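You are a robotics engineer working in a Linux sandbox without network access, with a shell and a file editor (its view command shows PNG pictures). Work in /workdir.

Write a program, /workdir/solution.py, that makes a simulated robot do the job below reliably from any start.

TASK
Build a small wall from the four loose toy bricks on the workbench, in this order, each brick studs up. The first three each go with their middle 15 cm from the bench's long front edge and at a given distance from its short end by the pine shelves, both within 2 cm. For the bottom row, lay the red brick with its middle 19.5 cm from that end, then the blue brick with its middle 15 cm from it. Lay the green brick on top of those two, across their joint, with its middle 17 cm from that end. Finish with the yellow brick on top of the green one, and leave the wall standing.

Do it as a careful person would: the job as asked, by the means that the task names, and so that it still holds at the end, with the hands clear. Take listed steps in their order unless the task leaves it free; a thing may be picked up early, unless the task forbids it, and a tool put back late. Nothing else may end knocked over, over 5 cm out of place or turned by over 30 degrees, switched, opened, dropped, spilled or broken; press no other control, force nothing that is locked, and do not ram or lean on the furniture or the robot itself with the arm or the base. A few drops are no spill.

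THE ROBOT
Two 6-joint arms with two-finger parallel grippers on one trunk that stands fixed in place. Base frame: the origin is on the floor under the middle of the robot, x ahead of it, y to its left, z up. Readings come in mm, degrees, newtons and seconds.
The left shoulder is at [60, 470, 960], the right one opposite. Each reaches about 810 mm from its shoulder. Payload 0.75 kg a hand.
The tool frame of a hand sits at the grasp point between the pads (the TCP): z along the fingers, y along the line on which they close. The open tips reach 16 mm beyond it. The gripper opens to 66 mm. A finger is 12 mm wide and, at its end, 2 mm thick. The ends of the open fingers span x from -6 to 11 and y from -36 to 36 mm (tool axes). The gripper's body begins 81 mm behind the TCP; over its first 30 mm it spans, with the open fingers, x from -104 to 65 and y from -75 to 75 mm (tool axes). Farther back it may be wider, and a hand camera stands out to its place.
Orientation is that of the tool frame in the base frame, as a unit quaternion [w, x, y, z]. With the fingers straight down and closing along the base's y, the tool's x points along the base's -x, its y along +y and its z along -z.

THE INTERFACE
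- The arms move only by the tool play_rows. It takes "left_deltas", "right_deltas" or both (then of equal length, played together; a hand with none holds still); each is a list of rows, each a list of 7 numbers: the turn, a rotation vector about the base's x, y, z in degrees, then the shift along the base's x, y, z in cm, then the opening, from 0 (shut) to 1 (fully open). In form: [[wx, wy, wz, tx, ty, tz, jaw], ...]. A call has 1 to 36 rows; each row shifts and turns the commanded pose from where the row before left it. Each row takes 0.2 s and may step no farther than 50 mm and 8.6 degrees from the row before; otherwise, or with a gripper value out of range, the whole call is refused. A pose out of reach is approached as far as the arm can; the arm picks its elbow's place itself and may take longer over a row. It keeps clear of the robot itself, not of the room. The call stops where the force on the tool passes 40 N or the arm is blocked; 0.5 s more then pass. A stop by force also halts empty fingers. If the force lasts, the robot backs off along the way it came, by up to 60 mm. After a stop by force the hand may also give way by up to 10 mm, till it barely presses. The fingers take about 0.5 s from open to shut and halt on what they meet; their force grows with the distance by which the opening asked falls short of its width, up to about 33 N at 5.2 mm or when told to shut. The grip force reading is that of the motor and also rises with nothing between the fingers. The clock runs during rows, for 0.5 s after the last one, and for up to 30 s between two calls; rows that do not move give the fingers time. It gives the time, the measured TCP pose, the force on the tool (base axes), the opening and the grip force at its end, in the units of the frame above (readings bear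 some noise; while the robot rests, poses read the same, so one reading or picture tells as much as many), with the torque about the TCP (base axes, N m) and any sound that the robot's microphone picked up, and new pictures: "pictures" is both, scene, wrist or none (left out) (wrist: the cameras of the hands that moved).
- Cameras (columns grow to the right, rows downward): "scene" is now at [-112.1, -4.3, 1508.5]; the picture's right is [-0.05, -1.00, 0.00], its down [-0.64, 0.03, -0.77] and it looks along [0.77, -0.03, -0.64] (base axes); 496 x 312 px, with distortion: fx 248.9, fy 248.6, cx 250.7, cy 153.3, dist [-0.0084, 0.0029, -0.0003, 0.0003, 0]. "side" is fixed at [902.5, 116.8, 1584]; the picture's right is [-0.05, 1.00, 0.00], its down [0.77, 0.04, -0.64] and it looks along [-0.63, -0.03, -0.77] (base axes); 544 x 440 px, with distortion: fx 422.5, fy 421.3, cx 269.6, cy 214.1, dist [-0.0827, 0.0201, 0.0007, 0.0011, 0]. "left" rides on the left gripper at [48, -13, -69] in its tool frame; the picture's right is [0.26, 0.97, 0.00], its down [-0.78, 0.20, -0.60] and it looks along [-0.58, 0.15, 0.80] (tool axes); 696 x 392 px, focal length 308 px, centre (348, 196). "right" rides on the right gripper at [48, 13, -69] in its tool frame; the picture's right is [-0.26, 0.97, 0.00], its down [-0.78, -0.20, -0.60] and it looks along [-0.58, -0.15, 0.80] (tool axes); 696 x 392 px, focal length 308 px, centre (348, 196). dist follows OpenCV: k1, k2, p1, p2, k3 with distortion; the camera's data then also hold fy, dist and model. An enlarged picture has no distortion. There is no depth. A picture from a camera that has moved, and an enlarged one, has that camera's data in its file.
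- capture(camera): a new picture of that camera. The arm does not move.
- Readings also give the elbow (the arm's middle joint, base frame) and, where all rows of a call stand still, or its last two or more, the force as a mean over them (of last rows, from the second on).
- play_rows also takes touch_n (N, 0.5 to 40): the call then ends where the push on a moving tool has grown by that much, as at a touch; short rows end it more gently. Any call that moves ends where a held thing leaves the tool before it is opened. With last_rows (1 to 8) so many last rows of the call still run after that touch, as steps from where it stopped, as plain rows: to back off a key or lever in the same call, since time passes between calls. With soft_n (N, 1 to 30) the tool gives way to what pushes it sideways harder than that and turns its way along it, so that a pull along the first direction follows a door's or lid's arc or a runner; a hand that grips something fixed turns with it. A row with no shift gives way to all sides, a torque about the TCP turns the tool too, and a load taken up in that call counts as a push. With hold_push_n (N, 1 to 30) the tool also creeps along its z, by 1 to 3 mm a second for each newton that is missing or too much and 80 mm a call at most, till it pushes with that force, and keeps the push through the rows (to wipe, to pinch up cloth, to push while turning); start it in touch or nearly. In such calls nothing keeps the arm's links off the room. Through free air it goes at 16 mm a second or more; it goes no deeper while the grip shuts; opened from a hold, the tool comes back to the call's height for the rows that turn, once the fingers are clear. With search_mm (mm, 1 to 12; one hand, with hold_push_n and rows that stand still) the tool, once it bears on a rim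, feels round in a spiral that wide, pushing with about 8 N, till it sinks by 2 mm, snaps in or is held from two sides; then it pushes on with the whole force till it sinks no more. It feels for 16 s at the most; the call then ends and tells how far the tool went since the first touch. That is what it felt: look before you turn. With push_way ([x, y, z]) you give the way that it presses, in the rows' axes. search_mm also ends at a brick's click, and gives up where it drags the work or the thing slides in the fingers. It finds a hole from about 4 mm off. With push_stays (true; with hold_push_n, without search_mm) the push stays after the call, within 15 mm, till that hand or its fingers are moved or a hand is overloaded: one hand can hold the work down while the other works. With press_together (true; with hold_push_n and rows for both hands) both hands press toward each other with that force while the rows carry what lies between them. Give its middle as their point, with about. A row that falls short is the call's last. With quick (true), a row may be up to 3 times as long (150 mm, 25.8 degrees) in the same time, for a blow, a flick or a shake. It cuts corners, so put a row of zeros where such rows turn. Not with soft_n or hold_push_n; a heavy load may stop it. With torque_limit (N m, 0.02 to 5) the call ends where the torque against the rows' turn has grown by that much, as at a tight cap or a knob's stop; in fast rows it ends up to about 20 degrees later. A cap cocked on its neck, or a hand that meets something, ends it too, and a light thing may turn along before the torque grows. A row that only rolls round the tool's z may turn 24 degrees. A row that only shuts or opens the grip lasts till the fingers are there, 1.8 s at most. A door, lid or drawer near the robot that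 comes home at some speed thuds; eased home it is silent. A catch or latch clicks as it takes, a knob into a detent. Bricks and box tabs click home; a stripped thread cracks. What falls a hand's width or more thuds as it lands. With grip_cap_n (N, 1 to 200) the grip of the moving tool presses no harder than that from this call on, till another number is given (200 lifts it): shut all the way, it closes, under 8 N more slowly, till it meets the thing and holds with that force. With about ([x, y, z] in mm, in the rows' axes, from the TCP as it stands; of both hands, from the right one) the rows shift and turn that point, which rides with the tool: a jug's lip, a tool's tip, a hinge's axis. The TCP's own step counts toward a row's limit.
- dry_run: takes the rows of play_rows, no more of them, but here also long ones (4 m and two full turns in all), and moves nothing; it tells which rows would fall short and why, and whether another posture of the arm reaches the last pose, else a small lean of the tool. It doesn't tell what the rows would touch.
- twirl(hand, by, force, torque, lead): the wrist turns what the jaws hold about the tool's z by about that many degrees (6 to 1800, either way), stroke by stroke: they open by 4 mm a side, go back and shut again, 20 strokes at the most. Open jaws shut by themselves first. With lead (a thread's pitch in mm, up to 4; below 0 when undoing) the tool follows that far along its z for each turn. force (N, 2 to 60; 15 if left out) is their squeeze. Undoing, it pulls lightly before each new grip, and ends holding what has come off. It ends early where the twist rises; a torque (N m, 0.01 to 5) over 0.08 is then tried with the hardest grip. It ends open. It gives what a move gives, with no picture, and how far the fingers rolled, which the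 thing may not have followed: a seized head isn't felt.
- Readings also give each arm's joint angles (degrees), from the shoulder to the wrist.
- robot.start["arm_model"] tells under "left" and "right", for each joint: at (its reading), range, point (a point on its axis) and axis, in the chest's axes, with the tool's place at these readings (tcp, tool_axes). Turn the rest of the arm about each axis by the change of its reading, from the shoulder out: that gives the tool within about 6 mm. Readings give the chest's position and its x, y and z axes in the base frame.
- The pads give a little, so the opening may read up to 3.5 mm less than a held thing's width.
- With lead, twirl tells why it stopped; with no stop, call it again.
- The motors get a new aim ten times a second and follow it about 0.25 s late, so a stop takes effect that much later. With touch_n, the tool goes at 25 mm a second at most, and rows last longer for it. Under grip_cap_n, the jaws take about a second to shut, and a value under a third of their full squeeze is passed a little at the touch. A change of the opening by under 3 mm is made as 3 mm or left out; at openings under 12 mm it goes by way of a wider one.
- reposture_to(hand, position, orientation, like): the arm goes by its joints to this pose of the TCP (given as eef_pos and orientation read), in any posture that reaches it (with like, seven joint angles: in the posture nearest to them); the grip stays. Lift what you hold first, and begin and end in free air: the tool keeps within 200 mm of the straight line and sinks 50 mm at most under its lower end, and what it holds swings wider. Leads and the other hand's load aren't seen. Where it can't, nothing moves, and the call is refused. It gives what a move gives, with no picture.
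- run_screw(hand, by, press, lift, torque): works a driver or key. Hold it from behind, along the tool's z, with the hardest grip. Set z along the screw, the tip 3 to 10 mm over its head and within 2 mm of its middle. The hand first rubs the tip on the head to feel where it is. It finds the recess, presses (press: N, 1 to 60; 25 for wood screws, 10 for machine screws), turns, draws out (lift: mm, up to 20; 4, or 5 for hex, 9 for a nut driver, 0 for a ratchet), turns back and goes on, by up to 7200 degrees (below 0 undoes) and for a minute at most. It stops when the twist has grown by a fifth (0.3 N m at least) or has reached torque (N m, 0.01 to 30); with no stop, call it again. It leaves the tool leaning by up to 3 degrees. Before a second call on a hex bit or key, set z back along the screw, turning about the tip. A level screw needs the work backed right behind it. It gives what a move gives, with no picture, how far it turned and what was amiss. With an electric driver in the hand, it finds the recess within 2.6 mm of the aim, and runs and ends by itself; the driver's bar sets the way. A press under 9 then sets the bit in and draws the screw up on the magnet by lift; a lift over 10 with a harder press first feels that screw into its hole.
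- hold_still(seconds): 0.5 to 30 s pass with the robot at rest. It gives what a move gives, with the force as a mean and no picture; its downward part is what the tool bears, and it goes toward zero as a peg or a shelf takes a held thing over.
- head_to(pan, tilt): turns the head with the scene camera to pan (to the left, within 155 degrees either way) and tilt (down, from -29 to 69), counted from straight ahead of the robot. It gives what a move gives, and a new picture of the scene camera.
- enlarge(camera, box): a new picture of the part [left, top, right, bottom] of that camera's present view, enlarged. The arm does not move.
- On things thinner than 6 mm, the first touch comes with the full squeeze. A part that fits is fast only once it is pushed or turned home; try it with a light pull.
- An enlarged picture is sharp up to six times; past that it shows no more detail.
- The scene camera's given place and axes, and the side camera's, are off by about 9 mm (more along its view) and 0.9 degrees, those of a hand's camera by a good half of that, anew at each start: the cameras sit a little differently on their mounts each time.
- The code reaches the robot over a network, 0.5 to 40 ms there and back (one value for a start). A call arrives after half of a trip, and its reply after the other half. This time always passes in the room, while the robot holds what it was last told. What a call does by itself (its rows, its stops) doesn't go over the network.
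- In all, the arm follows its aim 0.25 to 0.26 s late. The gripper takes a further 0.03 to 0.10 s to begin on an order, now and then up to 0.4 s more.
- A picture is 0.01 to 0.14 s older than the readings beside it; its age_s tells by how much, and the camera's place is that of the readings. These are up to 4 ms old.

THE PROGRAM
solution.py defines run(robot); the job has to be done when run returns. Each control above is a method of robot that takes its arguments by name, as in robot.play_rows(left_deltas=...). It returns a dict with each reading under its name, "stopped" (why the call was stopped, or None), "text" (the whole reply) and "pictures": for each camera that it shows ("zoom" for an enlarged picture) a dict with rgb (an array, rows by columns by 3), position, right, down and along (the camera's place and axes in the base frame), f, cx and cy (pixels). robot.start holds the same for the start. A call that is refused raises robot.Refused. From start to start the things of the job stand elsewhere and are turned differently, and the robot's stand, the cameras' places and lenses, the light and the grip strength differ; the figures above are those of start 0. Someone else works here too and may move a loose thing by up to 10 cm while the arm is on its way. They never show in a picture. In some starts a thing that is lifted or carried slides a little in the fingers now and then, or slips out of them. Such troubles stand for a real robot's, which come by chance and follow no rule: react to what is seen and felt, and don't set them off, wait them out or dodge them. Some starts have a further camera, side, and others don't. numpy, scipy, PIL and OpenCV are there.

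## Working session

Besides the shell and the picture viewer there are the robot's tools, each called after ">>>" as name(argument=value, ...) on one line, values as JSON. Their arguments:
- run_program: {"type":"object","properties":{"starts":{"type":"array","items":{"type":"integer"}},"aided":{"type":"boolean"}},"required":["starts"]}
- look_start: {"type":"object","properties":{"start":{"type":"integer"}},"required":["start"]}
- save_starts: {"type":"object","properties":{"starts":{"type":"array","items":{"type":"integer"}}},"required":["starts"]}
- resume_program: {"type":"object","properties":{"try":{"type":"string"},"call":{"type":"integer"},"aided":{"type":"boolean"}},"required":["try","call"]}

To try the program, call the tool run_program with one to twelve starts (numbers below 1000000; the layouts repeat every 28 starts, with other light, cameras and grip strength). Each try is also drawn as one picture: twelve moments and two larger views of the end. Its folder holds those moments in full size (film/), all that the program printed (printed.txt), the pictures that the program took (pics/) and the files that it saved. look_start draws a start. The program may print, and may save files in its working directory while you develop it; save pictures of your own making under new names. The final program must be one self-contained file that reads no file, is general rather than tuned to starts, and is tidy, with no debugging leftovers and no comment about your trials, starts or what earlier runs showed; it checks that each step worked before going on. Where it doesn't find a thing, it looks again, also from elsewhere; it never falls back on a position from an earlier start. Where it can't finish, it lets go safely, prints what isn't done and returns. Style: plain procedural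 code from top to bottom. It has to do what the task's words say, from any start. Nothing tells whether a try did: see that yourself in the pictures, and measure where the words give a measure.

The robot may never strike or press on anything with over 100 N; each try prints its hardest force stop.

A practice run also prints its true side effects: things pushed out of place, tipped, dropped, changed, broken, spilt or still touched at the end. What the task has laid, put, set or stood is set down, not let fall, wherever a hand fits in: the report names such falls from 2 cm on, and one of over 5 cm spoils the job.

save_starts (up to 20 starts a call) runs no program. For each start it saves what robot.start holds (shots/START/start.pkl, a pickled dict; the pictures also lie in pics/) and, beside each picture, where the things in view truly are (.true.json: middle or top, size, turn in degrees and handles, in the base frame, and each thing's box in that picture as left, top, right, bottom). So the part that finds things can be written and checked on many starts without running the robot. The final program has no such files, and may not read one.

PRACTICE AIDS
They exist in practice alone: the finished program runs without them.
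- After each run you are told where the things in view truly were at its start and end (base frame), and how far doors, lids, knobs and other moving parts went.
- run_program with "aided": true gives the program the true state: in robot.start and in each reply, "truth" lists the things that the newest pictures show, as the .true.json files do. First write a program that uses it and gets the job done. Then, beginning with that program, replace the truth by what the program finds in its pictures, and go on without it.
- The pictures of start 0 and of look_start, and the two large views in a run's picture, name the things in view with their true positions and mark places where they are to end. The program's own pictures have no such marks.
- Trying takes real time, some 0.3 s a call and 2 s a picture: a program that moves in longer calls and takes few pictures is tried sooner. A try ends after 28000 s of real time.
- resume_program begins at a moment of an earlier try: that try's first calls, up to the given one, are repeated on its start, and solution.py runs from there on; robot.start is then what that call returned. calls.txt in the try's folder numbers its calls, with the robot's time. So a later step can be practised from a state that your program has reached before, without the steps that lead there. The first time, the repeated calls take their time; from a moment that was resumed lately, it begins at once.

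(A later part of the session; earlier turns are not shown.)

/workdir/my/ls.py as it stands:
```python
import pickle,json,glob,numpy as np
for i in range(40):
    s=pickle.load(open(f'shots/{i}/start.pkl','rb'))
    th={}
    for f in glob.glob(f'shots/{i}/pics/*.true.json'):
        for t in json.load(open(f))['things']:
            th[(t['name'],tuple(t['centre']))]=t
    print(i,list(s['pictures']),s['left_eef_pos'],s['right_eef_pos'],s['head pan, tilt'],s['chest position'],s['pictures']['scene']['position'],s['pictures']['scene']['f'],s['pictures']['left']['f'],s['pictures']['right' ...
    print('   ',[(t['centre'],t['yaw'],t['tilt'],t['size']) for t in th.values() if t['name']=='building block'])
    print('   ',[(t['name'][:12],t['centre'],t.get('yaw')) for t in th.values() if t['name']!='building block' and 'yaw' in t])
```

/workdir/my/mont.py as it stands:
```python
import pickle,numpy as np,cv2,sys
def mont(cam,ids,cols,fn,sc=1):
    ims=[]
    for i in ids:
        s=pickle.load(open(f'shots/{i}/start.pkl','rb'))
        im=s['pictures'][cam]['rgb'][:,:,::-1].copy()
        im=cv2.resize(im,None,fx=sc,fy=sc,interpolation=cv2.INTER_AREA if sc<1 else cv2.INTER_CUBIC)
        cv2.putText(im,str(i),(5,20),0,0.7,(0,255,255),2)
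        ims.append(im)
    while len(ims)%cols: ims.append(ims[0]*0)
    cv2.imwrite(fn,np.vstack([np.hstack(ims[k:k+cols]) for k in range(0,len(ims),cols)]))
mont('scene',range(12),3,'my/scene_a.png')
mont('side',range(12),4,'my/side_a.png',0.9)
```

View /workdir/my/scene_a.png

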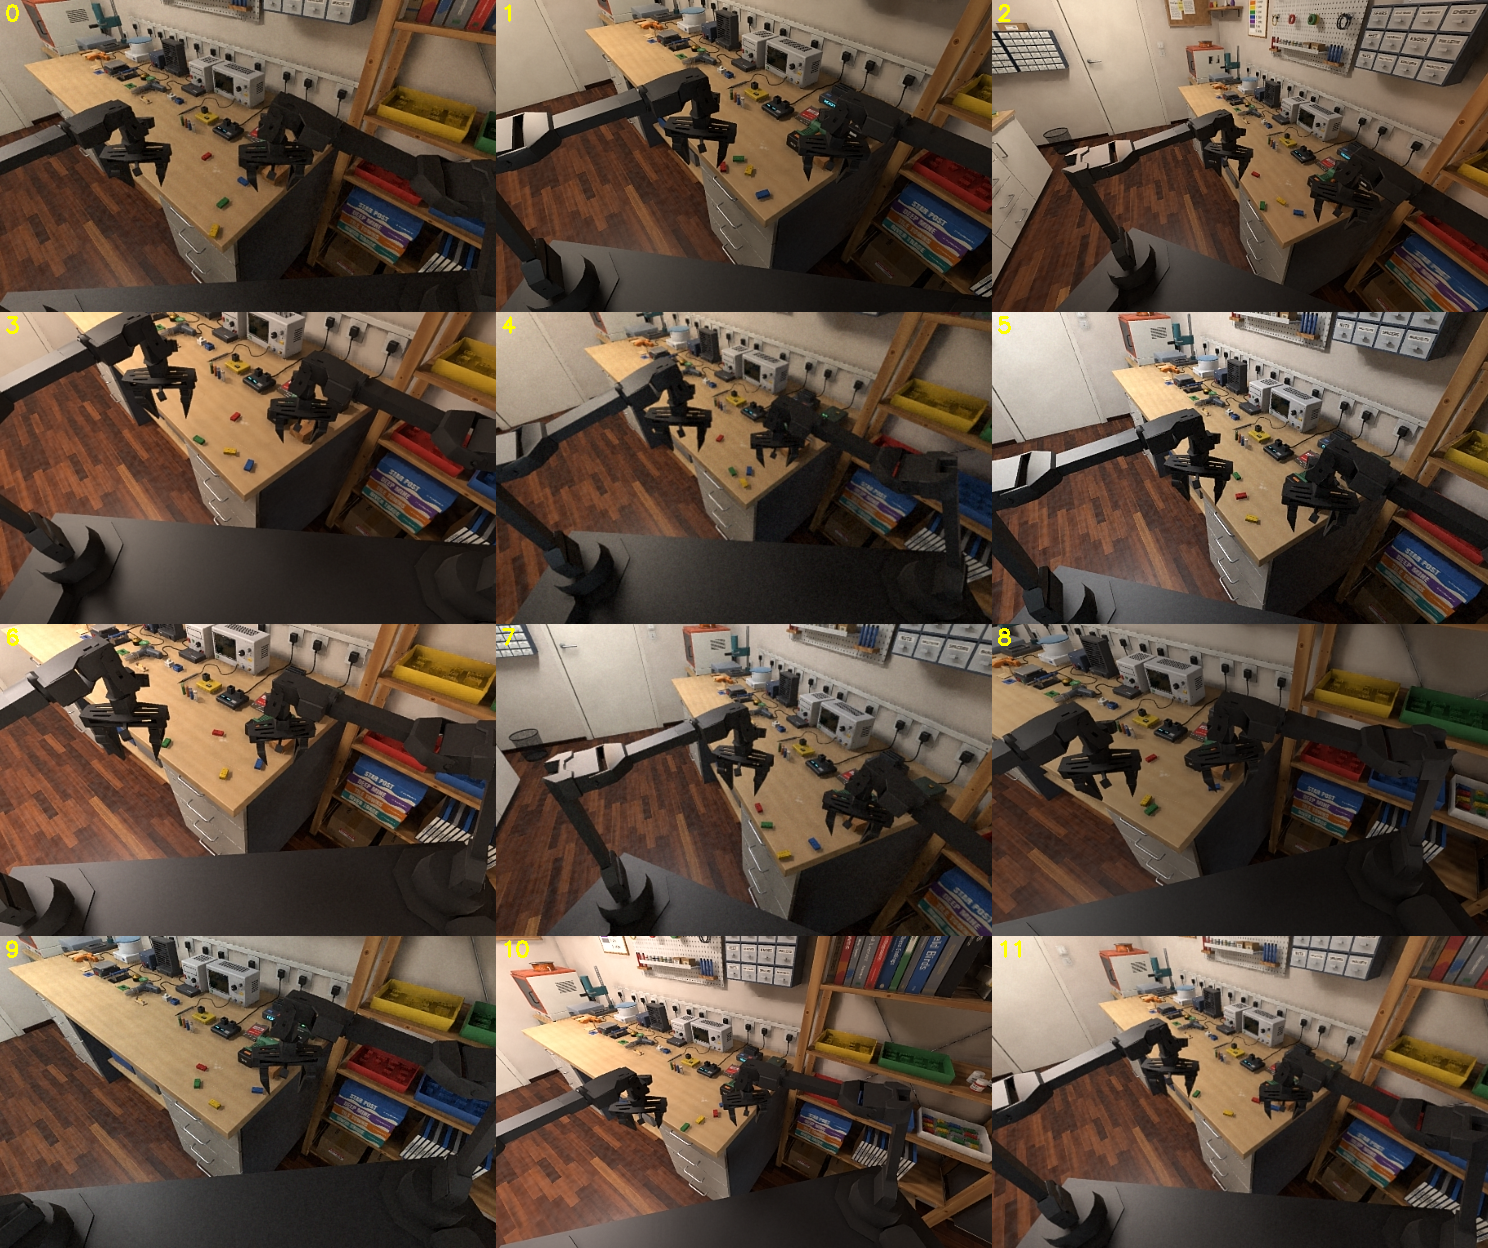

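View /workdir/my/side_a.png

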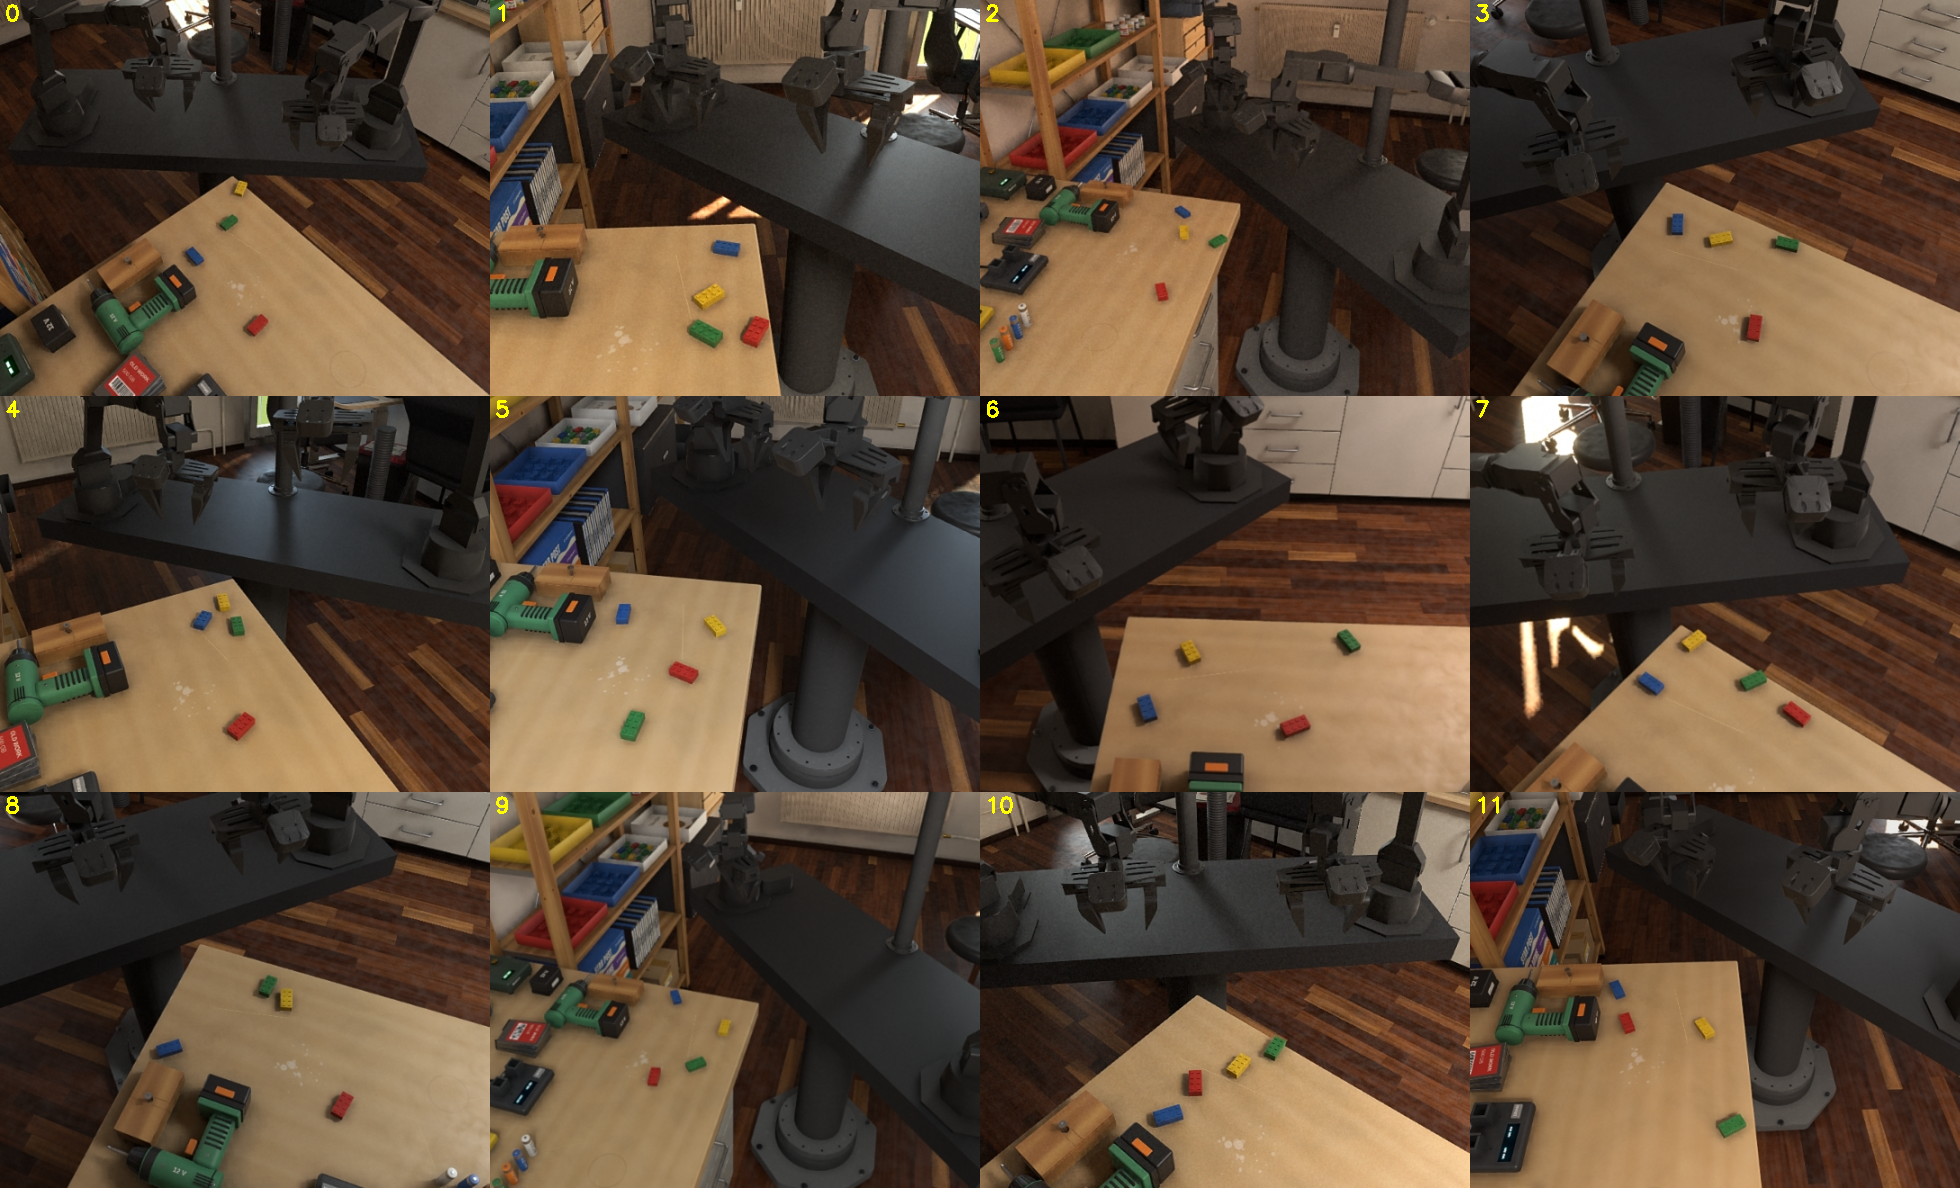

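```bash
cd /workdir; cat shots/1/pics/000_scene.true.json | head -c 3000; echo; sed -i "s/th\[(t\['name'\],tuple(t\['centre'\]))\]=t/th[(t['name'],tuple(t.get('centre',t.get('top',[]))))]=t/; s/and 'yaw' in t/and 'yaw' in t and 'centre' in t/" my/ls.py; python3 my/ls.py
```

```text
{"time_s": 0.0, "things": [{"name": "building block", "centre": [485.0, 187.0, 867.0], "size": [40.0, 20.0, 14.0], "yaw": 16.0, "tilt": 0, "foot_top_z": [860.0, 874.0], "box": [224, 161, 230, 172]}, {"name": "bare front strip of the workbench", "top": [1131.0, 679.0, 860.0], "size": [2000.0, 240.0], "yaw": -135.0}, {"name": "building block", "centre": [386.0, 44.0, 867.0], "size": [40.0, 20.0, 14.0], "yaw": 118.0, "tilt": 0, "foot_top_z": [860.0, 874.0], "box": [259, 189, 274, 200]}, {"name": "building block", "centre": [531.0, 141.0, 867.0], "size": [40.0, 20.0, 14.0], "yaw": -82.0, "tilt": 0, "foot_top_z": [860.0, 874.0], "box": [237, 156, 248, 162]}, {"name": "building block", "centre": [481.0, 98.0, 867.0], "size": [40.0, 20.0, 14.0], "yaw": 174.0, "tilt": 0, "foot_top_z": [860.0, 874.0], "box": [248, 165, 257, 176]}, {"name": "wood screw", "centre": [583.0, -166.0, 898.0], "moves": "slides", "axis": [0.0, 0.0, -1.0], "now": 0.0, "shut_open": [0.0, 15.0]}, {"name": "batten with a screw", "centre": [583.0, -166.0, 877.0], "size": [60.0, 120.0, 35.0], "yaw": -135.0, "tilt": 0, "foot_top_z": [860.0, 895.0], "box": [316, 145, 347, 170]}, {"name": "orange-banded battery pack", "centre": [624.0, -58.0, 885.0], "size": [70.0, 50.0, 40.0], "yaw": -135.0, "tilt": 90, "foot_top_z": [860.0, 910.0], "box": [290, 130, 312, 152]}, {"name": "cordless driver chuck", "centre": [659.0, -211.0, 885.0], "moves": "turns", "axis": [-0.71, -0.71, 0.0], "pivot": [661.0, -209.0, 885.0], "now": 0.0, "shut_open": [0.0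, 360.0]}, {"name": "cordless driver trigger", "centre": [675.0, -135.0, 885.0], "handles": [[671.0, -139.0, 885.0]], "moves": "slides", "axis": [0.71, 0.71, 0.0], "now": -0.0, "shut_open": [0.0, 8.0]}, {"name": "cordless driver", "centre": [674.0, -129.0, 885.0], "size": [110.0, 50.0, 145.0], "yaw": -135.0, "tilt": 90, "foot_top_z": [860.0, 910.0], "handles": [[675.0, -95.0, 885.0]], "box": [300, 118, 330, 139]}]}
0 ['scene', 'right', 'left', 'side'] [340.3, 243.7, 1051.4] [280.8, -73.5, 1090.9] [-2.6, 39.8] [-0.0, 0.0, 960.1] [-112.1   -4.3 1508.5] 248.9 307.6 307.6
    [([652.0, 140.0, 867.0], 139.0, 0, [40.0, 20.0, 14.0]), ([508.0, -1.0, 867.0], 44.0, 0, [40.0, 20.0, 14.0]), ([414.0, 66.0, 867.0], 137.0, 0, [40.0, 20.0, 14.0]), ([311.0, 88.0, 867.0], -16.0, 0, [40.0, 20.0, 14.0])]
    [('batten with ', [548.0, -131.0, 877.0], -135.0), ('orange-bande', [589.0, -23.0, 885.0], -135.0), ('cordless dri', [638.0, -94.0, 885.0], -135.0)]
1 ['scene', 'right', 'left', 'side'] [306.4, 178.6, 1065.0] [336.5, -108.7, 1024.0] [8.2, 42.5] [0.1, -0.1, 959.9] [-115.3   13.3 1504. ] 261.8 307.6 307.6
    [([485.0, 187.0, 867.0], 16.0, 0, [40.0, 20.0, 14.0]), ([386.0, 44.0, 867.0], 118.0, 0, [40.0, 20.0, 14.0]), ([531.0, 141.0, 867.0], -82.0, 0, [40.0, 20.0, 14.0]), ([481.0, 98.0, 867.0], 174.0, 0, [40.0, 20.0, 14.0])]
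    [('batten with ', [583.0, -166.0, 877.0], -135.0), ('orange-bande', [624.0, -58.0, 885.0], -135.0), ('cordless dri', [674.0, -129.0, 885.0], -135.0)]
2 ['scene', 'right', 'left', 'side'] [340.5, 242.9, 1088.4] [277.5, -85.8, 1074.3] [18.4, 34.4] [-0.1, -0.0, 960.1] [-113.1   31.2 1517.6] 197.0 307.6 307.6
    [([614.0, 228.0, 867.0], 74.0, 0, [40.0, 20.0, 14.0]), ([447.0, -4.0, 867.0], -81.0, 0, [40.0, 20.0, 14.0]), ([433.0, 143.0, 867.0], 12.0, 0, [40.0, 20.0, 14.0]), ([483.0, 73.0, 867.0], 65.0, 0, [40.0, 20.0, 14.0])]
    [('batten with ', [583.0, -166.0, 877.0], -135.0), ('orange-bande', [624.0, -58.0, 885.0], -135.0)]
3 ['scene', 'right', 'left', 'side'] [340.7, 244.1, 1089.2] [345.8, -75.6, 1023.0] [5.8, 50.9] [-0.0, 0.0, 960.1] [-123.2    8.6 1491. ] 253.6 307.6 307.6
    [([596.0, 131.0, 867.0], -28.0, 0, [40.0, 20.0, 14.0]), ([370.0, 60.0, 867.0], -17.0, 0, [40.0, 20.0, 14.0]), ([467.0, 240.0, 867.0], -123.0, 0, [40.0, 20.0, 14.0]), ([423.0, 127.0, 867.0], -94.0, 0, [40.0, 20.0, 14.0])]
    [('batten with ', [548.0, -131.0, 877.0], -135.0), ('orange-bande', [589.0, -23.0, 885.0], -135.0), ('cordless dri', [638.0, -94.0, 885.0], -135.0), ('white-banded', [689.0, -251.0, 880.0], -135.0)]
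4 ['scene', 'right', 'left', 'side'] [301.7, 187.0, 1118.3] [348.9, -59.5, 1023.2] [4.2, 46.0] [0.1, 0.0, 960.1] [-117.8    6.6 1498.3] 213.7 307.6 307.6
    [([643.0, 171.0, 867.0], -21.0, 0, [40.0, 20.0, 14.0]), ([449.0, 26.0, 867.0], 179.0, 0, [40.0, 20.0, 14.0]), ([443.0, 92.0, 867.0], 29.0, 0, [40.0, 20.0, 14.0]), ([387.0, 42.0, 867.0], -149.0, 0, [40.0, 20.0, 14.0])]
    [('batten with ', [583.0, -166.0, 877.0], -135.0), ('orange-bande', [624.0, -58.0, 885.0], -135.0), ('cordless dri', [674.0, -129.0, 885.0], -135.0)]
5 ['scene', 'right', 'left', 'side'] [303.4, 183.1, 1083.9] [279.4, -77.0, 1063.9] [10.3, 37.7] [-0.0, -0.1, 959.9] [-112.    17.2 1511.9] 244.6 307.6 307.6
    [([539.0, 133.0, 867.0], 115.0, 0, [40.0, 20.0, 14.0]), ([547.0, -42.0, 867.0], 54.0, 0, [40.0, 20.0, 14.0]), ([647.0, 173.0, 867.0], -140.0, 0, [40.0, 20.0, 14.0]), ([440.0, 76.0, 867.0], 85.0, 0, [40.0, 20.0, 14.0])]
    [('batten with ', [583.0, -166.0, 877.0], -135.0), ('orange-bande', [624.0, -58.0, 885.0], -135.0)]
6 ['scene', 'right', 'left', 'side'] [289.4, 203.8, 1112.0] [340.5, -97.6, 1022.8] [-3.1, 49.3] [0.1, 0.0, 960.0] [-121.1   -4.7 1493.4] 255.5 307.6 307.6
    [([642.0, 79.0, 867.0], -111.0, 0, [40.0, 20.0, 14.0]), ([473.0, -60.0, 867.0], 159.0, 0, [40.0, 20.0, 14.0]), ([598.0, 264.0, 867.0], 164.0, 0, [40.0, 20.0, 14.0]), ([437.0, 55.0, 867.0], -17.0, 0, [40.0, 20.0, 14.0])]
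    [('batten with ', [583.0, -166.0, 877.0], -135.0), ('orange-bande', [624.0, -58.0, 885.0], -135.0), ('cordless dri', [674.0, -129.0, 885.0], -135.0), ('white-banded', [725.0, -286.0, 880.0], -135.0)]
7 ['scene', 'right', 'left', 'side'] [337.5, 247.7, 1101.3] [351.9, -37.5, 1022.2] [22.4, 38.1] [-0.1, 0.1, 960.1] [-118.    36.7 1511.2] 250.8 307.6 307.6
    [([506.0, 260.0, 867.0], 39.0, 0, [40.0, 20.0, 14.0]), ([419.0, 39.0, 867.0], 45.0, 0, [40.0, 20.0, 14.0]), ([437.0, 205.0, 867.0], 109.0, 0, [40.0, 20.0, 14.0]), ([343.0, 118.0, 867.0], -54.0, 0, [40.0, 20.0, 14.0])]
    [('batten with ', [583.0, -95.0, 877.0], -135.0), ('orange-bande', [624.0, 12.0, 885.0], -135.0), ('cordless dri', [674.0, -58.0, 885.0], -135.0), ('white-banded', [725.0, -216.0, 880.0], -135.0)]
8 ['scene', 'right', 'left', 'side'] [312.0, 168.3, 1067.6] [273.3, -98.2, 1075.2] [-13.4, 44.6] [-0.0, 0.1, 960.0] [-118.8  -21.  1500.5] 254.8 307.6 307.6
    [([670.0, 139.0, 867.0], -58.0, 0, [40.0, 20.0, 14.0]), ([462.0, -71.0, 867.0], -94.0, 0, [40.0, 20.0, 14.0]), ([415.0, 136.0, 867.0], 130.0, 0, [40.0, 20.0, 14.0]), ([455.0, 153.0, 867.0], 151.0, 0, [40.0, 20.0, 14.0])]
    [('batten with ', [548.0, -131.0, 877.0], -135.0), ('orange-bande', [589.0, -23.0, 885.0], -135.0), ('cordless dri', [638.0, -94.0, 885.0], -135.0)]
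9 ['scene', 'right', 'left', 'side'] [302.8, 743.4, 1095.5] [269.4, -109.1, 1077.8] [-6.0, 47.3] [-0.1, 0.1, 960.0] [-119.4   -9.2 1496.4] 241.1 307.6 307.6
    [([607.0, 122.0, 867.0], 55.0, 0, [40.0, 20.0, 14.0]), ([465.0, -81.0, 867.0], 78.0, 0, [40.0, 20.0, 14.0]), ([518.0, 134.0, 867.0], 178.0, 0, [40.0, 20.0, 14.0]), ([414.0, 69.0, 867.0], 49.0, 0, [40.0, 20.0, 14.0])]
    [('batten with ', [583.0, -166.0, 877.0], -135.0), ('orange-bande', [624.0, -58.0, 885.0], -135.0)]
10 ['scene', 'right', 'left', 'side'] [366.3, 202.5, 1025.3] [332.5, -121.7, 1023.7] [-11.9, 39.2] [0.0, 0.2, 959.9] [-113.5  -19.6 1509.5] 198.0 307.6 307.6
    [([537.0, -22.0, 867.0], 178.0, 0, [40.0, 20.0, 14.0]), ([590.0, -64.0, 867.0], -75.0, 0, [40.0, 20.0, 14.0]), ([481.0, 112.0, 867.0], -37.0, 0, [40.0, 20.0, 14.0]), ([511.0, 48.0, 867.0], -42.0, 0, [40.0, 20.0, 14.0])]
    [('batten with ', [619.0, -202.0, 877.0], -135.0), ('orange-bande', [659.0, -94.0, 885.0], -135.0), ('cordless dri', [709.0, -164.0, 885.0], -135.0)]
11 ['scene', 'right', 'left', 'side'] [345.4, 236.9, 1095.0] [342.8, -88.1, 1023.1] [4.9, 39.8] [0.0, -0.2, 960.0] [-112.4    8.1 1508.4] 206.0 307.6 307.6
    [([571.0, -8.0, 867.0], 66.0, 0, [40.0, 20.0, 14.0]), ([530.0, -88.0, 867.0], 70.0, 0, [40.0, 20.0, 14.0]), ([591.0, 270.0, 867.0], 162.0, 0, [40.0, 20.0, 14.0]), ([482.0, 107.0, 867.0], 74.0, 0, [40.0, 20.0, 14.0])]
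    [('batten with ', [583.0, -166.0, 877.0], -135.0), ('orange-bande', [624.0, -58.0, 885.0], -135.0), ('cordless dri', [674.0, -129.0, 885.0], -135.0)]
12 ['scene', 'right', 'left', 'side'] [350.4, 228.3, 1076.7] [283.1, -61.5, 1072.9] [-9.1, 56.8] [0.3, -0.0, 960.0] [-130.7  -12.2 1482.8] 216.6 307.6 307.6
    [([616.0, 166.0, 867.0], 169.0, 0, [40.0, 20.0, 14.0]), ([411.0, 33.0, 867.0], 76.0, 0, [40.0, 20.0, 14.0]), ([606.0, 243.0, 867.0], 37.0, 0, [40.0, 20.0, 14.0]), ([317.0, 78.0, 867.0], -53.0, 0, [40.0, 20.0, 14.0])]
    [('batten with ', [548.0, -131.0, 877.0], -135.0), ('orange-bande', [589.0, -23.0, 885.0], -135.0), ('cordless dri', [638.0, -94.0, 885.0], -135.0)]
13 ['scene', 'right', 'left', 'side'] [297.4, 193.3, 1109.1] [343.7, -84.9, 1024.1] [-1.3, 44.0] [-0.1, 0.2, 960.1] [-115.8   -2.  1501.5] 237.3 307.6 307.6
    [([608.0, 143.0, 867.0], -105.0, 0, [40.0, 20.0, 14.0]), ([565.0, -30.0, 867.0], -4.0, 0, [40.0, 20.0, 14.0]), ([486.0, 132.0, 867.0], 0.0, 0, [40.0, 20.0, 14.0]), ([411.0, 88.0, 867.0], -79.0, 0, [40.0, 20.0, 14.0])]
    [('batten with ', [583.0, -166.0, 877.0], -135.0), ('orange-bande', [624.0, -58.0, 885.0], -135.0), ('cordless dri', [674.0, -129.0, 885.0], -135.0)]
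14 ['scene', 'right', 'left', 'side'] [291.1, 203.1, 1112.7] [281.6, -70.6, 1084.7] [-8.4, 35.6] [-0.0, -0.1, 960.0] [-109.9  -14.3 1515.6] 241.3 307.6 307.6
    [([686.0, 165.0, 867.0], -66.0, 0, [40.0, 20.0, 14.0]), ([402.0, 88.0, 867.0], -151.0, 0, [40.0, 20.0, 14.0]), ([640.0, 241.0, 867.0], -12.0, 0, [40.0, 20.0, 14.0]), ([449.0, 136.0, 867.0], -134.0, 0, [40.0, 20.0, 14.0])]
    [('batten with ', [619.0, -131.0, 877.0], -135.0), ('orange-bande', [659.0, -23.0, 885.0], -135.0)]
15 ['scene', 'right', 'left', 'side'] [346.6, 235.3, 1090.2] [279.9, -75.5, 1066.6] [-8.4, 57.9] [-0.0, 0.2, 960.0] [-132.   -11.1 1481.2] 253.4 307.6 307.6
    [([523.0, 164.0, 867.0], -98.0, 0, [40.0, 20.0, 14.0]), ([503.0, -1.0, 867.0], 179.0, 0, [40.0, 20.0, 14.0]), ([438.0, 142.0, 867.0], -172.0, 0, [40.0, 20.0, 14.0]), ([410.0, 83.0, 867.0], -75.0, 0, [40.0, 20.0, 14.0])]
    [('batten with ', [548.0, -131.0, 877.0], -135.0), ('orange-bande', [589.0, -23.0, 885.0], -135.0), ('cordless dri', [638.0, -94.0, 885.0], -135.0)]
16 ['scene', 'right', 'left', 'side'] [317.9, 726.8, 1039.9] [338.0, -105.1, 1024.4] [-14.2, 42.8] [-0.1, 0.2, 960.0] [-117.4  -22.6 1503.5] 221.5 307.6 307.6
    [([614.0, 156.0, 867.0], 104.0, 0, [40.0, 20.0, 14.0]), ([566.0, -115.0, 867.0], 150.0, 0, [40.0, 20.0, 14.0]), ([684.0, 135.0, 867.0], -89.0, 0, [40.0, 20.0, 14.0]), ([460.0, -40.0, 867.0], -132.0, 0, [40.0, 20.0, 14.0])]
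    [('batten with ', [619.0, -202.0, 877.0], -135.0), ('orange-bande', [659.0, -94.0, 885.0], -135.0), ('cordless dri', [709.0, -164.0, 885.0], -135.0)]
17 ['scene', 'right', 'left', 'side'] [348.0, 232.0, 1025.3] [347.0, -70.0, 1023.0] [-5.9, 46.2] [-0.3, 0.1, 959.9] [-118.3   -9.3 1498.2] 200.0 307.6 307.6
    [([606.0, 202.0, 867.0], 173.0, 0, [40.0, 20.0, 14.0]), ([561.0, -21.0, 867.0], 90.0, 0, [40.0, 20.0, 14.0]), ([509.0, 165.0, 867.0], 57.0, 0, [40.0, 20.0, 14.0]), ([486.0, 81.0, 867.0], -61.0, 0, [40.0, 20.0, 14.0])]
    [('batten with ', [583.0, -166.0, 877.0], -135.0), ('orange-bande', [624.0, -58.0, 885.0], -135.0), ('cordless dri', [674.0, -129.0, 885.0], -135.0)]
18 ['scene', 'right', 'left', 'side'] [381.9, 253.2, 1025.6] [284.5, -55.2, 1052.4] [23.2, 52.5] [-0.0, -0.2, 960.0] [-131.3   32.5 1488.7] 243.3 307.6 307.6
    [([494.0, 182.0, 867.0], -116.0, 0, [40.0, 20.0, 14.0]), ([574.0, -1.0, 867.0], 41.0, 0, [40.0, 20.0, 14.0]), ([623.0, 271.0, 867.0], -22.0, 0, [40.0, 20.0, 14.0]), ([457.0, 7.0, 867.0], -139.0, 0, [40.0, 20.0, 14.0])]
    [('batten with ', [619.0, -131.0, 877.0], -135.0), ('orange-bande', [659.0, -23.0, 885.0], -135.0)]
19 ['scene', 'right', 'left', 'side'] [353.4, 224.3, 1060.5] [275.5, -91.6, 1069.5] [-7.0, 43.8] [0.2, 0.1, 960.0] [-116.1  -11.1 1501.9] 204.3 307.6 307.6
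    [([611.0, 140.0, 867.0], -136.0, 0, [40.0, 20.0, 14.0]), ([465.0, 117.0, 867.0], -28.0, 0, [40.0, 20.0, 14.0]), ([400.0, 165.0, 867.0], -149.0, 0, [40.0, 20.0, 14.0]), ([389.0, -7.0, 867.0], -117.0, 0, [40.0, 20.0, 14.0])]
    [('batten with ', [548.0, -131.0, 877.0], -135.0), ('orange-bande', [589.0, -23.0, 885.0], -135.0), ('cordless dri', [638.0, -94.0, 885.0], -135.0)]
20 ['scene', 'right', 'left', 'side'] [301.7, 185.3, 1125.0] [277.9, -84.0, 1070.1] [5.1, 42.1] [-0.1, 0.1, 960.0] [-114.4    8.2 1504.6] 199.1 307.6 307.6
    [([617.0, 21.0, 867.0], -79.0, 0, [40.0, 20.0, 14.0]), ([532.0, -49.0, 867.0], 112.0, 0, [40.0, 20.0, 14.0]), ([506.0, 133.0, 867.0], 56.0, 0, [40.0, 20.0, 14.0]), ([432.0, 11.0, 867.0], -119.0, 0, [40.0, 20.0, 14.0])]
    [('batten with ', [583.0, -166.0, 877.0], -135.0), ('orange-bande', [624.0, -58.0, 885.0], -135.0)]
21 ['scene', 'right', 'left', 'side'] [340.3, 244.7, 1103.5] [331.2, -126.3, 1024.7] [8.2, 53.5] [0.1, -0.1, 960.0] [-126.6   11.6 1487.3] 200.5 307.6 307.6
    [([449.0, 117.0, 867.0], 18.0, 0, [40.0, 20.0, 14.0]), ([408.0, -9.0, 867.0], -108.0, 0, [40.0, 20.0, 14.0]), ([396.0, 126.0, 867.0], 39.0, 0, [40.0, 20.0, 14.0]), ([378.0, 48.0, 867.0], 49.0, 0, [40.0, 20.0, 14.0])]
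    [('batten with ', [548.0, -131.0, 877.0], -135.0), ('orange-bande', [589.0, -23.0, 885.0], -135.0), ('cordless dri', [638.0, -94.0, 885.0], -135.0), ('white-banded', [689.0, -251.0, 880.0], -135.0)]
22 ['scene', 'right', 'left', 'side'] [319.3, 154.0, 1025.2] [332.8, -121.5, 1054.5] [-5.0, 48.1] [-0.0, 0.0, 960.0] [-120.1   -7.6 1495.2] 262.4 307.6 307.6
    [([653.0, 0.0, 867.0], -146.0, 0, [40.0, 20.0, 14.0]), ([576.0, -49.0, 867.0], -137.0, 0, [40.0, 20.0, 14.0]), ([650.0, 196.0, 867.0], 17.0, 0, [40.0, 20.0, 14.0]), ([520.0, 48.0, 867.0], 72.0, 0, [40.0, 20.0, 14.0])]
    [('batten with ', [654.0, -166.0, 877.0], -135.0), ('orange-bande', [695.0, -58.0, 885.0], -135.0)]
23 ['scene', 'right', 'left', 'side'] [313.3, 165.5, 1070.8] [337.2, -108.0, 1048.1] [-10.3, 53.6] [0.1, -0.0, 959.9] [-127.1  -14.5 1487.1] 256.0 307.6 307.6
    [([566.0, 116.0, 867.0], -40.0, 0, [40.0, 20.0, 14.0]), ([567.0, -41.0, 867.0], -43.0, 0, [40.0, 20.0, 14.0]), ([594.0, 171.0, 867.0], 46.0, 0, [40.0, 20.0, 14.0]), ([402.0, 69.0, 867.0], -163.0, 0, [40.0, 20.0, 14.0])]
    [('batten with ', [583.0, -166.0, 877.0], -135.0), ('orange-bande', [624.0, -58.0, 885.0], -135.0), ('cordless dri', [674.0, -129.0, 885.0], -135.0)]
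24 ['scene', 'right', 'left', 'side'] [313.4, 166.4, 1102.2] [276.7, -87.1, 1066.7] [0.4, 52.4] [0.2, 0.0, 959.9] [-1.2440e+02  6.0000e-01  1.4888e+03] 249.7 307.6 307.6
    [([484.0, 39.0, 867.0], -36.0, 0, [40.0, 20.0, 14.0]), ([450.0, -10.0, 867.0], -138.0, 0, [40.0, 20.0, 14.0]), ([554.0, 191.0, 867.0], 42.0, 0, [40.0, 20.0, 14.0]), ([397.0, 63.0, 867.0], 51.0, 0, [40.0, 20.0, 14.0])]
    [('batten with ', [583.0, -166.0, 877.0], -135.0), ('orange-bande', [624.0, -58.0, 885.0], -135.0)]
25 ['scene', 'right', 'left', 'side'] [314.1, 164.9, 1075.4] [280.2, -77.3, 1093.8] [-3.4, 55.1] [0.0, -0.0, 959.9] [-127.9   -4.6 1485. ] 197.3 307.6 307.6
    [([532.0, 201.0, 867.0], -172.0, 0, [40.0, 20.0, 14.0]), ([429.0, 1.0, 867.0], -118.0, 0, [40.0, 20.0, 14.0]), ([549.0, 132.0, 867.0], 31.0, 0, [40.0, 20.0, 14.0]), ([434.0, 130.0, 867.0], -82.0, 0, [40.0, 20.0, 14.0])]
    [('batten with ', [583.0, -166.0, 877.0], -135.0), ('orange-bande', [624.0, -58.0, 885.0], -135.0)]
26 ['scene', 'right', 'left', 'side'] [360.8, 211.6, 1054.2] [343.5, -86.4, 1023.6] [-7.8, 49.8] [0.0, 0.0, 959.8] [-122.3  -11.7 1492.7] 223.3 307.6 307.6
    [([610.0, 42.0, 867.0], -142.0, 0, [40.0, 20.0, 14.0]), ([589.0, -25.0, 867.0], -121.0, 0, [40.0, 20.0, 14.0]), ([537.0, 181.0, 867.0], -39.0, 0, [40.0, 20.0, 14.0]), ([446.0, 129.0, 867.0], -115.0, 0, [40.0, 20.0, 14.0])]
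    [('batten with ', [583.0, -166.0, 877.0], -135.0), ('orange-bande', [624.0, -58.0, 885.0], -135.0), ('cordless dri', [674.0, -129.0, 885.0], -135.0), ('white-banded', [725.0, -286.0, 880.0], -135.0)]
27 ['scene', 'right', 'left', 'side'] [273.3, 765.9, 1062.2] [350.2, -52.9, 1023.4] [-2.9, 38.5] [0.1, -0.1, 959.9] [-111.1   -4.8 1510.6] 246.8 307.6 307.6
    [([628.0, 182.0, 867.0], 69.0, 0, [40.0, 20.0, 14.0]), ([482.0, -8.0, 867.0], -141.0, 0, [40.0, 20.0, 14.0]), ([551.0, 141.0, 867.0], -100.0, 0, [40.0, 20.0, 14.0]), ([476.0, 119.0, 867.0], -118.0, 0, [40.0, 20.0, 14.0])]
    [('batten with ', [548.0, -131.0, 877.0], -135.0), ('orange-bande', [589.0, -23.0, 885.0], -135.0), ('cordless dri', [638.0, -94.0, 885.0], -135.0), ('white-banded', [689.0, -251.0, 880.0], -135.0)]
28 ['scene', 'right', 'left', 'side'] [309.1, 173.1, 1069.1] [342.0, -91.1, 1023.1] [22.0, 52.1] [-0.1, 0.0, 959.9] [-130.1   31.  1489.2] 215.1 307.6 307.6
    [([652.0, 140.0, 867.0], 139.0, 0, [40.0, 20.0, 14.0]), ([508.0, -1.0, 867.0], 44.0, 0, [40.0, 20.0, 14.0]), ([414.0, 66.0, 867.0], 137.0, 0, [40.0, 20.0, 14.0]), ([311.0, 88.0, 867.0], -16.0, 0, [40.0, 20.0, 14.0])]
    [('batten with ', [548.0, -131.0, 877.0], -135.0), ('orange-bande', [589.0, -23.0, 885.0], -135.0), ('cordless dri', [638.0, -94.0, 885.0], -135.0), ('white-banded', [689.0, -251.0, 880.0], -135.0)]
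29 ['scene', 'right', 'left', 'side'] [350.7, 229.1, 1057.6] [342.2, -90.4, 1023.6] [0.4, 47.4] [-0.1, 0.1, 960.0] [-1.1810e+02  7.0000e-01  1.4952e+03] 219.9 307.6 307.6
    [([485.0, 187.0, 867.0], 16.0, 0, [40.0, 20.0, 14.0]), ([386.0, 44.0, 867.0], 118.0, 0, [40.0, 20.0, 14.0]), ([531.0, 141.0, 867.0], -82.0, 0, [40.0, 20.0, 14.0]), ([481.0, 98.0, 867.0], 173.0, 0, [40.0, 20.0, 14.0])]
    [('batten with ', [583.0, -166.0, 877.0], -135.0), ('orange-bande', [624.0, -58.0, 885.0], -135.0), ('cordless dri', [674.0, -129.0, 885.0], -135.0)]
30 ['scene', 'right', 'left', 'side'] [299.0, 189.5, 1133.5] [279.9, -76.6, 1047.6] [6.7, 34.6] [-0.1, -0.1, 960.0] [-108.8   11.6 1517.3] 193.2 307.6 307.6
    [([614.0, 228.0, 867.0], 74.0, 0, [40.0, 20.0, 14.0]), ([447.0, -4.0, 867.0], -81.0, 0, [40.0, 20.0, 14.0]), ([433.0, 143.0, 867.0], 12.0, 0, [40.0, 20.0, 14.0]), ([483.0, 73.0, 867.0], 65.0, 0, [40.0, 20.0, 14.0])]
    [('batten with ', [583.0, -166.0, 877.0], -135.0), ('orange-bande', [624.0, -58.0, 885.0], -135.0)]
31 ['scene', 'right', 'left', 'side'] [286.5, 209.6, 1112.2] [280.4, -74.2, 1067.5] [26.1, 49.7] [-0.1, 0.1, 960.0] [-130.3   37.7 1492.8] 223.1 307.6 307.6
    [([596.0, 131.0, 867.0], -28.0, 0, [40.0, 20.0, 14.0]), ([370.0, 60.0, 867.0], -17.0, 0, [40.0, 20.0, 14.0]), ([467.0, 240.0, 867.0], -123.0, 0, [40.0, 20.0, 14.0]), ([423.0, 127.0, 867.0], -94.0, 0, [40.0, 20.0, 14.0])]
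    [('batten with ', [548.0, -131.0, 877.0], -135.0), ('orange-bande', [589.0, -23.0, 885.0], -135.0), ('cordless dri', [638.0, -94.0, 885.0], -135.0)]
32 ['scene', 'right', 'left', 'side'] [355.3, 222.5, 1076.9] [333.5, -118.7, 1024.1] [14.3, 50.0] [-0.1, -0.0, 959.9] [-124.4   21.1 1492.4] 211.9 307.6 307.6
    [([643.0, 171.0, 867.0], -21.0, 0, [40.0, 20.0, 14.0]), ([449.0, 26.0, 867.0], 179.0, 0, [40.0, 20.0, 14.0]), ([443.0, 92.0, 867.0], 29.0, 0, [40.0, 20.0, 14.0]), ([387.0, 42.0, 867.0], -149.0, 0, [40.0, 20.0, 14.0])]
    [('batten with ', [583.0, -166.0, 877.0], -135.0), ('orange-bande', [624.0, -58.0, 885.0], -135.0), ('cordless dri', [674.0, -129.0, 885.0], -135.0), ('white-banded', [725.0, -286.0, 880.0], -135.0)]
33 ['scene', 'right', 'left', 'side'] [305.4, 179.8, 1097.1] [338.7, -102.0, 1023.8] [-16.0, 43.3] [-0.0, -0.0, 960.0] [-118.6  -25.4 1502.7] 229.9 307.6 307.6
    [([539.0, 133.0, 867.0], 115.0, 0, [40.0, 20.0, 14.0]), ([547.0, -42.0, 867.0], 54.0, 0, [40.0, 20.0, 14.0]), ([647.0, 173.0, 867.0], -140.0, 0, [40.0, 20.0, 14.0]), ([440.0, 76.0, 867.0], 85.0, 0, [40.0, 20.0, 14.0])]
    [('batten with ', [583.0, -166.0, 877.0], -135.0), ('orange-bande', [624.0, -58.0, 885.0], -135.0), ('cordless dri', [674.0, -129.0, 885.0], -135.0)]
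34 ['scene', 'right', 'left', 'side'] [291.2, 201.2, 1108.7] [280.7, -74.6, 1065.4] [-13.3, 53.3] [-0.0, 0.0, 959.9] [-127.7  -18.8 1487.6] 207.5 307.6 307.6
    [([642.0, 79.0, 867.0], -111.0, 0, [40.0, 20.0, 14.0]), ([473.0, -60.0, 867.0], 159.0, 0, [40.0, 20.0, 14.0]), ([598.0, 264.0, 867.0], 164.0, 0, [40.0, 20.0, 14.0]), ([437.0, 55.0, 867.0], -17.0, 0, [40.0, 20.0, 14.0])]
    [('batten with ', [583.0, -166.0, 877.0], -135.0), ('orange-bande', [624.0, -58.0, 885.0], -135.0), ('cordless dri', [674.0, -129.0, 885.0], -135.0)]
35 ['scene', 'right', 'left', 'side'] [313.1, 277.6, 1100.4] [350.8, -47.2, 1022.4] [2.0, 44.2] [0.1, 0.1, 960.0] [-115.9    3.3 1501.3] 221.0 307.6 307.6
    [([506.0, 260.0, 867.0], 39.0, 0, [40.0, 20.0, 14.0]), ([419.0, 39.0, 867.0], 45.0, 0, [40.0, 20.0, 14.0]), ([437.0, 205.0, 867.0], 109.0, 0, [40.0, 20.0, 14.0]), ([343.0, 118.0, 867.0], -54.0, 0, [40.0, 20.0, 14.0])]
    [('batten with ', [583.0, -95.0, 877.0], -135.0), ('orange-bande', [624.0, 12.0, 885.0], -135.0), ('cordless dri', [674.0, -58.0, 885.0], -135.0), ('white-banded', [725.0, -216.0, 880.0], -135.0)]
36 ['scene', 'right', 'left', 'side'] [336.6, 248.8, 1104.9] [284.6, -59.2, 1070.0] [-13.8, 39.8] [-0.0, -0.1, 960.0] [-114.8  -22.8 1508.4] 249.0 307.6 307.6
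    [([670.0, 139.0, 867.0], -58.0, 0, [40.0, 20.0, 14.0]), ([462.0, -71.0, 867.0], -94.0, 0, [40.0, 20.0, 14.0]), ([415.0, 136.0, 867.0], 130.0, 0, [40.0, 20.0, 14.0]), ([455.0, 153.0, 867.0], 151.0, 0, [40.0, 20.0, 14.0])]
    [('batten with ', [548.0, -131.0, 877.0], -135.0), ('orange-bande', [589.0, -23.0, 885.0], -135.0), ('cordless dri', [638.0, -94.0, 885.0], -135.0)]
37 ['scene', 'right', 'left', 'side'] [413.5, 245.3, 1024.7] [269.9, -107.6, 1095.1] [-12.2, 53.5] [-0.2, -0.1, 960.0] [-127.5  -17.1 1487.3] 252.0 307.6 307.6
    [([607.0, 122.0, 867.0], 55.0, 0, [40.0, 20.0, 14.0]), ([465.0, -81.0, 867.0], 78.0, 0, [40.0, 20.0, 14.0]), ([518.0, 134.0, 867.0], 178.0, 0, [40.0, 20.0, 14.0]), ([414.0, 69.0, 867.0], 49.0, 0, [40.0, 20.0, 14.0])]
    [('batten with ', [583.0, -166.0, 877.0], -135.0), ('orange-bande', [624.0, -58.0, 885.0], -135.0)]
38 ['scene', 'right', 'left', 'side'] [330.1, 128.2, 1024.9] [337.7, -106.3, 1023.4] [-4.1, 52.4] [-0.0, -0.1, 960.0] [-124.7   -5.8 1488.9] 235.4 307.6 307.6
    [([537.0, -22.0, 867.0], 178.0, 0, [40.0, 20.0, 14.0]), ([590.0, -64.0, 867.0], -75.0, 0, [40.0, 20.0, 14.0]), ([481.0, 112.0, 867.0], -37.0, 0, [40.0, 20.0, 14.0]), ([511.0, 48.0, 867.0], -42.0, 0, [40.0, 20.0, 14.0])]
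    [('batten with ', [619.0, -202.0, 877.0], -135.0), ('orange-bande', [659.0, -94.0, 885.0], -135.0), ('cordless dri', [709.0, -164.0, 885.0], -135.0)]
39 ['scene', 'right', 'left', 'side'] [301.9, 185.9, 1082.4] [269.7, -107.5, 1060.1] [21.6, 50.2] [0.0, 0.0, 960.0] [-128.    31.3 1492.1] 205.6 307.6 307.6
    [([571.0, -8.0, 867.0], 66.0, 0, [40.0, 20.0, 14.0]), ([530.0, -88.0, 867.0], 70.0, 0, [40.0, 20.0, 14.0]), ([591.0, 270.0, 867.0], 162.0, 0, [40.0, 20.0, 14.0]), ([482.0, 107.0, 867.0], 74.0, 0, [40.0, 20.0, 14.0])]
    [('batten with ', [583.0, -166.0, 877.0], -135.0), ('orange-bande', [624.0, -58.0, 885.0], -135.0)]
```

```bash
cd /workdir; cat > my/fitcam.py <<'E'
import pickle,json,numpy as np,itertools
from scipy.optimize import least_squares
from scipy.spatial.transform import Rotation as Ro
np.set_printoptions(precision=1,suppress=True)
for i in range(28):
    s=pickle.load(open(f'shots/{i}/start.pkl','rb'))
    for cam in ['right','left']:
        p=s['pictures'][cam]
        th=[t for t in json.load(open(f'shots/{i}/pics/000_{cam}.true.json'))['things'] if t['name'] in('building block',) and 'box' in t]
        R=np.array([p['right'],p['down'],p['along']]).T
        out=[]
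        for t in th:
            c=np.array(list(itertools.product([-.5,.5],repeat=3)))*t['size']
            c=Ro.from_euler('z',t['yaw'],degrees=True).apply(c)+t['centre']
            q=(c-p['position'])@R
            uv=q[:,:2]/q[:,2:]*p['f']+[p['cx'],p['cy']]
            out.append(str(np.array(t['box'])-np.r_[uv.min(0),uv.max(0)]))
        print(i,cam,*out)
E
python3 my/fitcam.py | head -40; cat >> my/mont.py <<'E'
mont('right',range(6),2,'my/right_a.png')
E
python3 my/mont.py
```

```text
0 right [-15.6  -0.9 -18.   -4.6] [-13.8   3.  -23.3 -10.6] [-22.6   9.1 -28.3   6.3]
0 left [ -9.6  -9.7  -9.8 -12.1] [-11.7 -19.6 -11.3 -19. ]
1 right [-37.3  20.5 -49.5   6.4]
1 left [-20.3 -10.  -19.2  -9.4] [-40.6 -25.1 -35.7 -43.1] [-24.5  -6.8 -21.4  -7.7] [-28.4  -9.9 -26.5 -10.6]
2 right [-6.8 14.6 -8.1 12.5] [-13.   13.6 -16.7 -12.7]
2 left [14.3  0.6 12.6 -1.1] [46.3  0.4 34.8 -2. ] [ 28.    3.4  18.7 -36.1]
3 right [-20.5  14.7 -28.   11.1] [-24.6  11.9 -36.    7.9]
3 left [ -6.7 -10.1  -6.4 -12.6] [  3.9  16.6  -0.6 -23.2] [-0.5 -4.6 -0.8 -5.3] [  1.4 -15.3   2.9 -13.4]
4 right [11.   0.6  8.7 -4.2] [ 24.8  -1.5   2.4 -44.2] [20.7 -7.1 19.6 -4.2]
4 left [-20.3  -5.5 -19.5  -6.4] [-24.7 -15.5 -23.8 -38.8] [-23.  -18.6 -20.7 -16.6]
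5 right [-17.7  11.8 -19.6   9.4]
5 left [ 9.6 15.7  7.2 13.2] [ 7.5 15.5  6.6 14.6]
6 right [11.1  3.6 12.   2.3] [25.3  7.4 20.4 -8.8]
6 left [-9.5 23.7 -9.4 22. ] [-4.5 14.9 -5.  15.1]
7 right [-33.5  -4.3 -92.8 -44.2] [-17.5  -0.5 -27.7 -17.3] [-32.8 -11.4 -63.9 -15.5] [-24.5  79.4 -95.   -2.5]
7 left [16.4  7.  14.7  4.2] [32.4 15.4 24.6 10.5] [17.7  7.4 15.2  6.5] [25.9 21.  19.2 13. ]
8 right [-7.8 -2.5 -7.7 -4.2] [  6.6  -4.2  -5.9 -25.1]
8 left [ 11.2 -17.8   8.9 -20.3] [  5.3 -15.3   3.3 -16.3] [  5.1 -15.5   3.2 -17.2]
9 right [23.1 14.8 22.4 15.1]
9 left
10 right [-14.4   9.8 -17.6   6.4] [-12.6   8.9 -14.9   6.1] [  7.6  15.  -51.4 -32.5]
10 left
11 right [-7.8  0.3 -8.4 -0.8] [-8.  -2.5 -8.5 -2.8]
11 left [ 10.1  -7.1 -11.6 -27.4] [  8.8 -10.9   8.6 -11.9]
12 right [  7.    2.3 -26.2  -0.3] [12.1 -5.1 14.3 -3.2]
12 left [5.1 9.7 4.9 8.3] [23.  16.7 15.9 12.2] [ 3.5 11.4  2.9  8.8]
13 right [ 1.7 -6.6  1.3 -8.9] [ 17.7  -1.1   5.9 -36. ] [11.3 -3.2 11.1 -4.9]
13 left [24.6 14.6 23.6 13. ] [26.  16.9 25.1 14.3] [31.3 19.5 27.8 17.3]
14 right [10.9 21.  -9.7  5.6]
14 left [ 5.8 14.6  5.4 13.3] [ 4.7 16.   4.5 14.8] [11.4 14.9  7.9 12.1]
15 right [17.7 -2.  -2.6 -7.6] [ 8.8 -5.8  8.  -7.4]
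15 left [-9.  -0.3 -8.3 -3.3] [-23.    7.2 -28.9 -28.7] [-17.5  -5.2 -15.9 -22.6] [-24.1  -4.4 -20.8  -0.9]
16 right [27.1  9.7  5.8 -4.6] [5.3 9.3 4.6 8.5] [6.  5.4 4.7 3.3]
16 left
17 right [  0.2  21.4 -23.8  -4.7] [  1.3  -7.6  -0.9 -11.5]
17 left [1.4 7.7 1.1 6.3] [7.5 7.1 4.  5.3]
18 right [-2.6 21.2 -3.4 20.3] [-1.1 19.  -1.7 17.3]
18 left [30.6 15.1  1.9 -1.7] [-6.   2.  -6.9 -0.9] [76.1  7.5 20.2 -6.7]
19 right [ 11.7 -38.6   8.4 -37.8] [  4.  -17.2 -27.6 -23.1]
19 left [22.6 -2.7 18.7 -6.7] [15.5  2.1 12.2 -1. ] [37.4 21.  25.  13.2]
```

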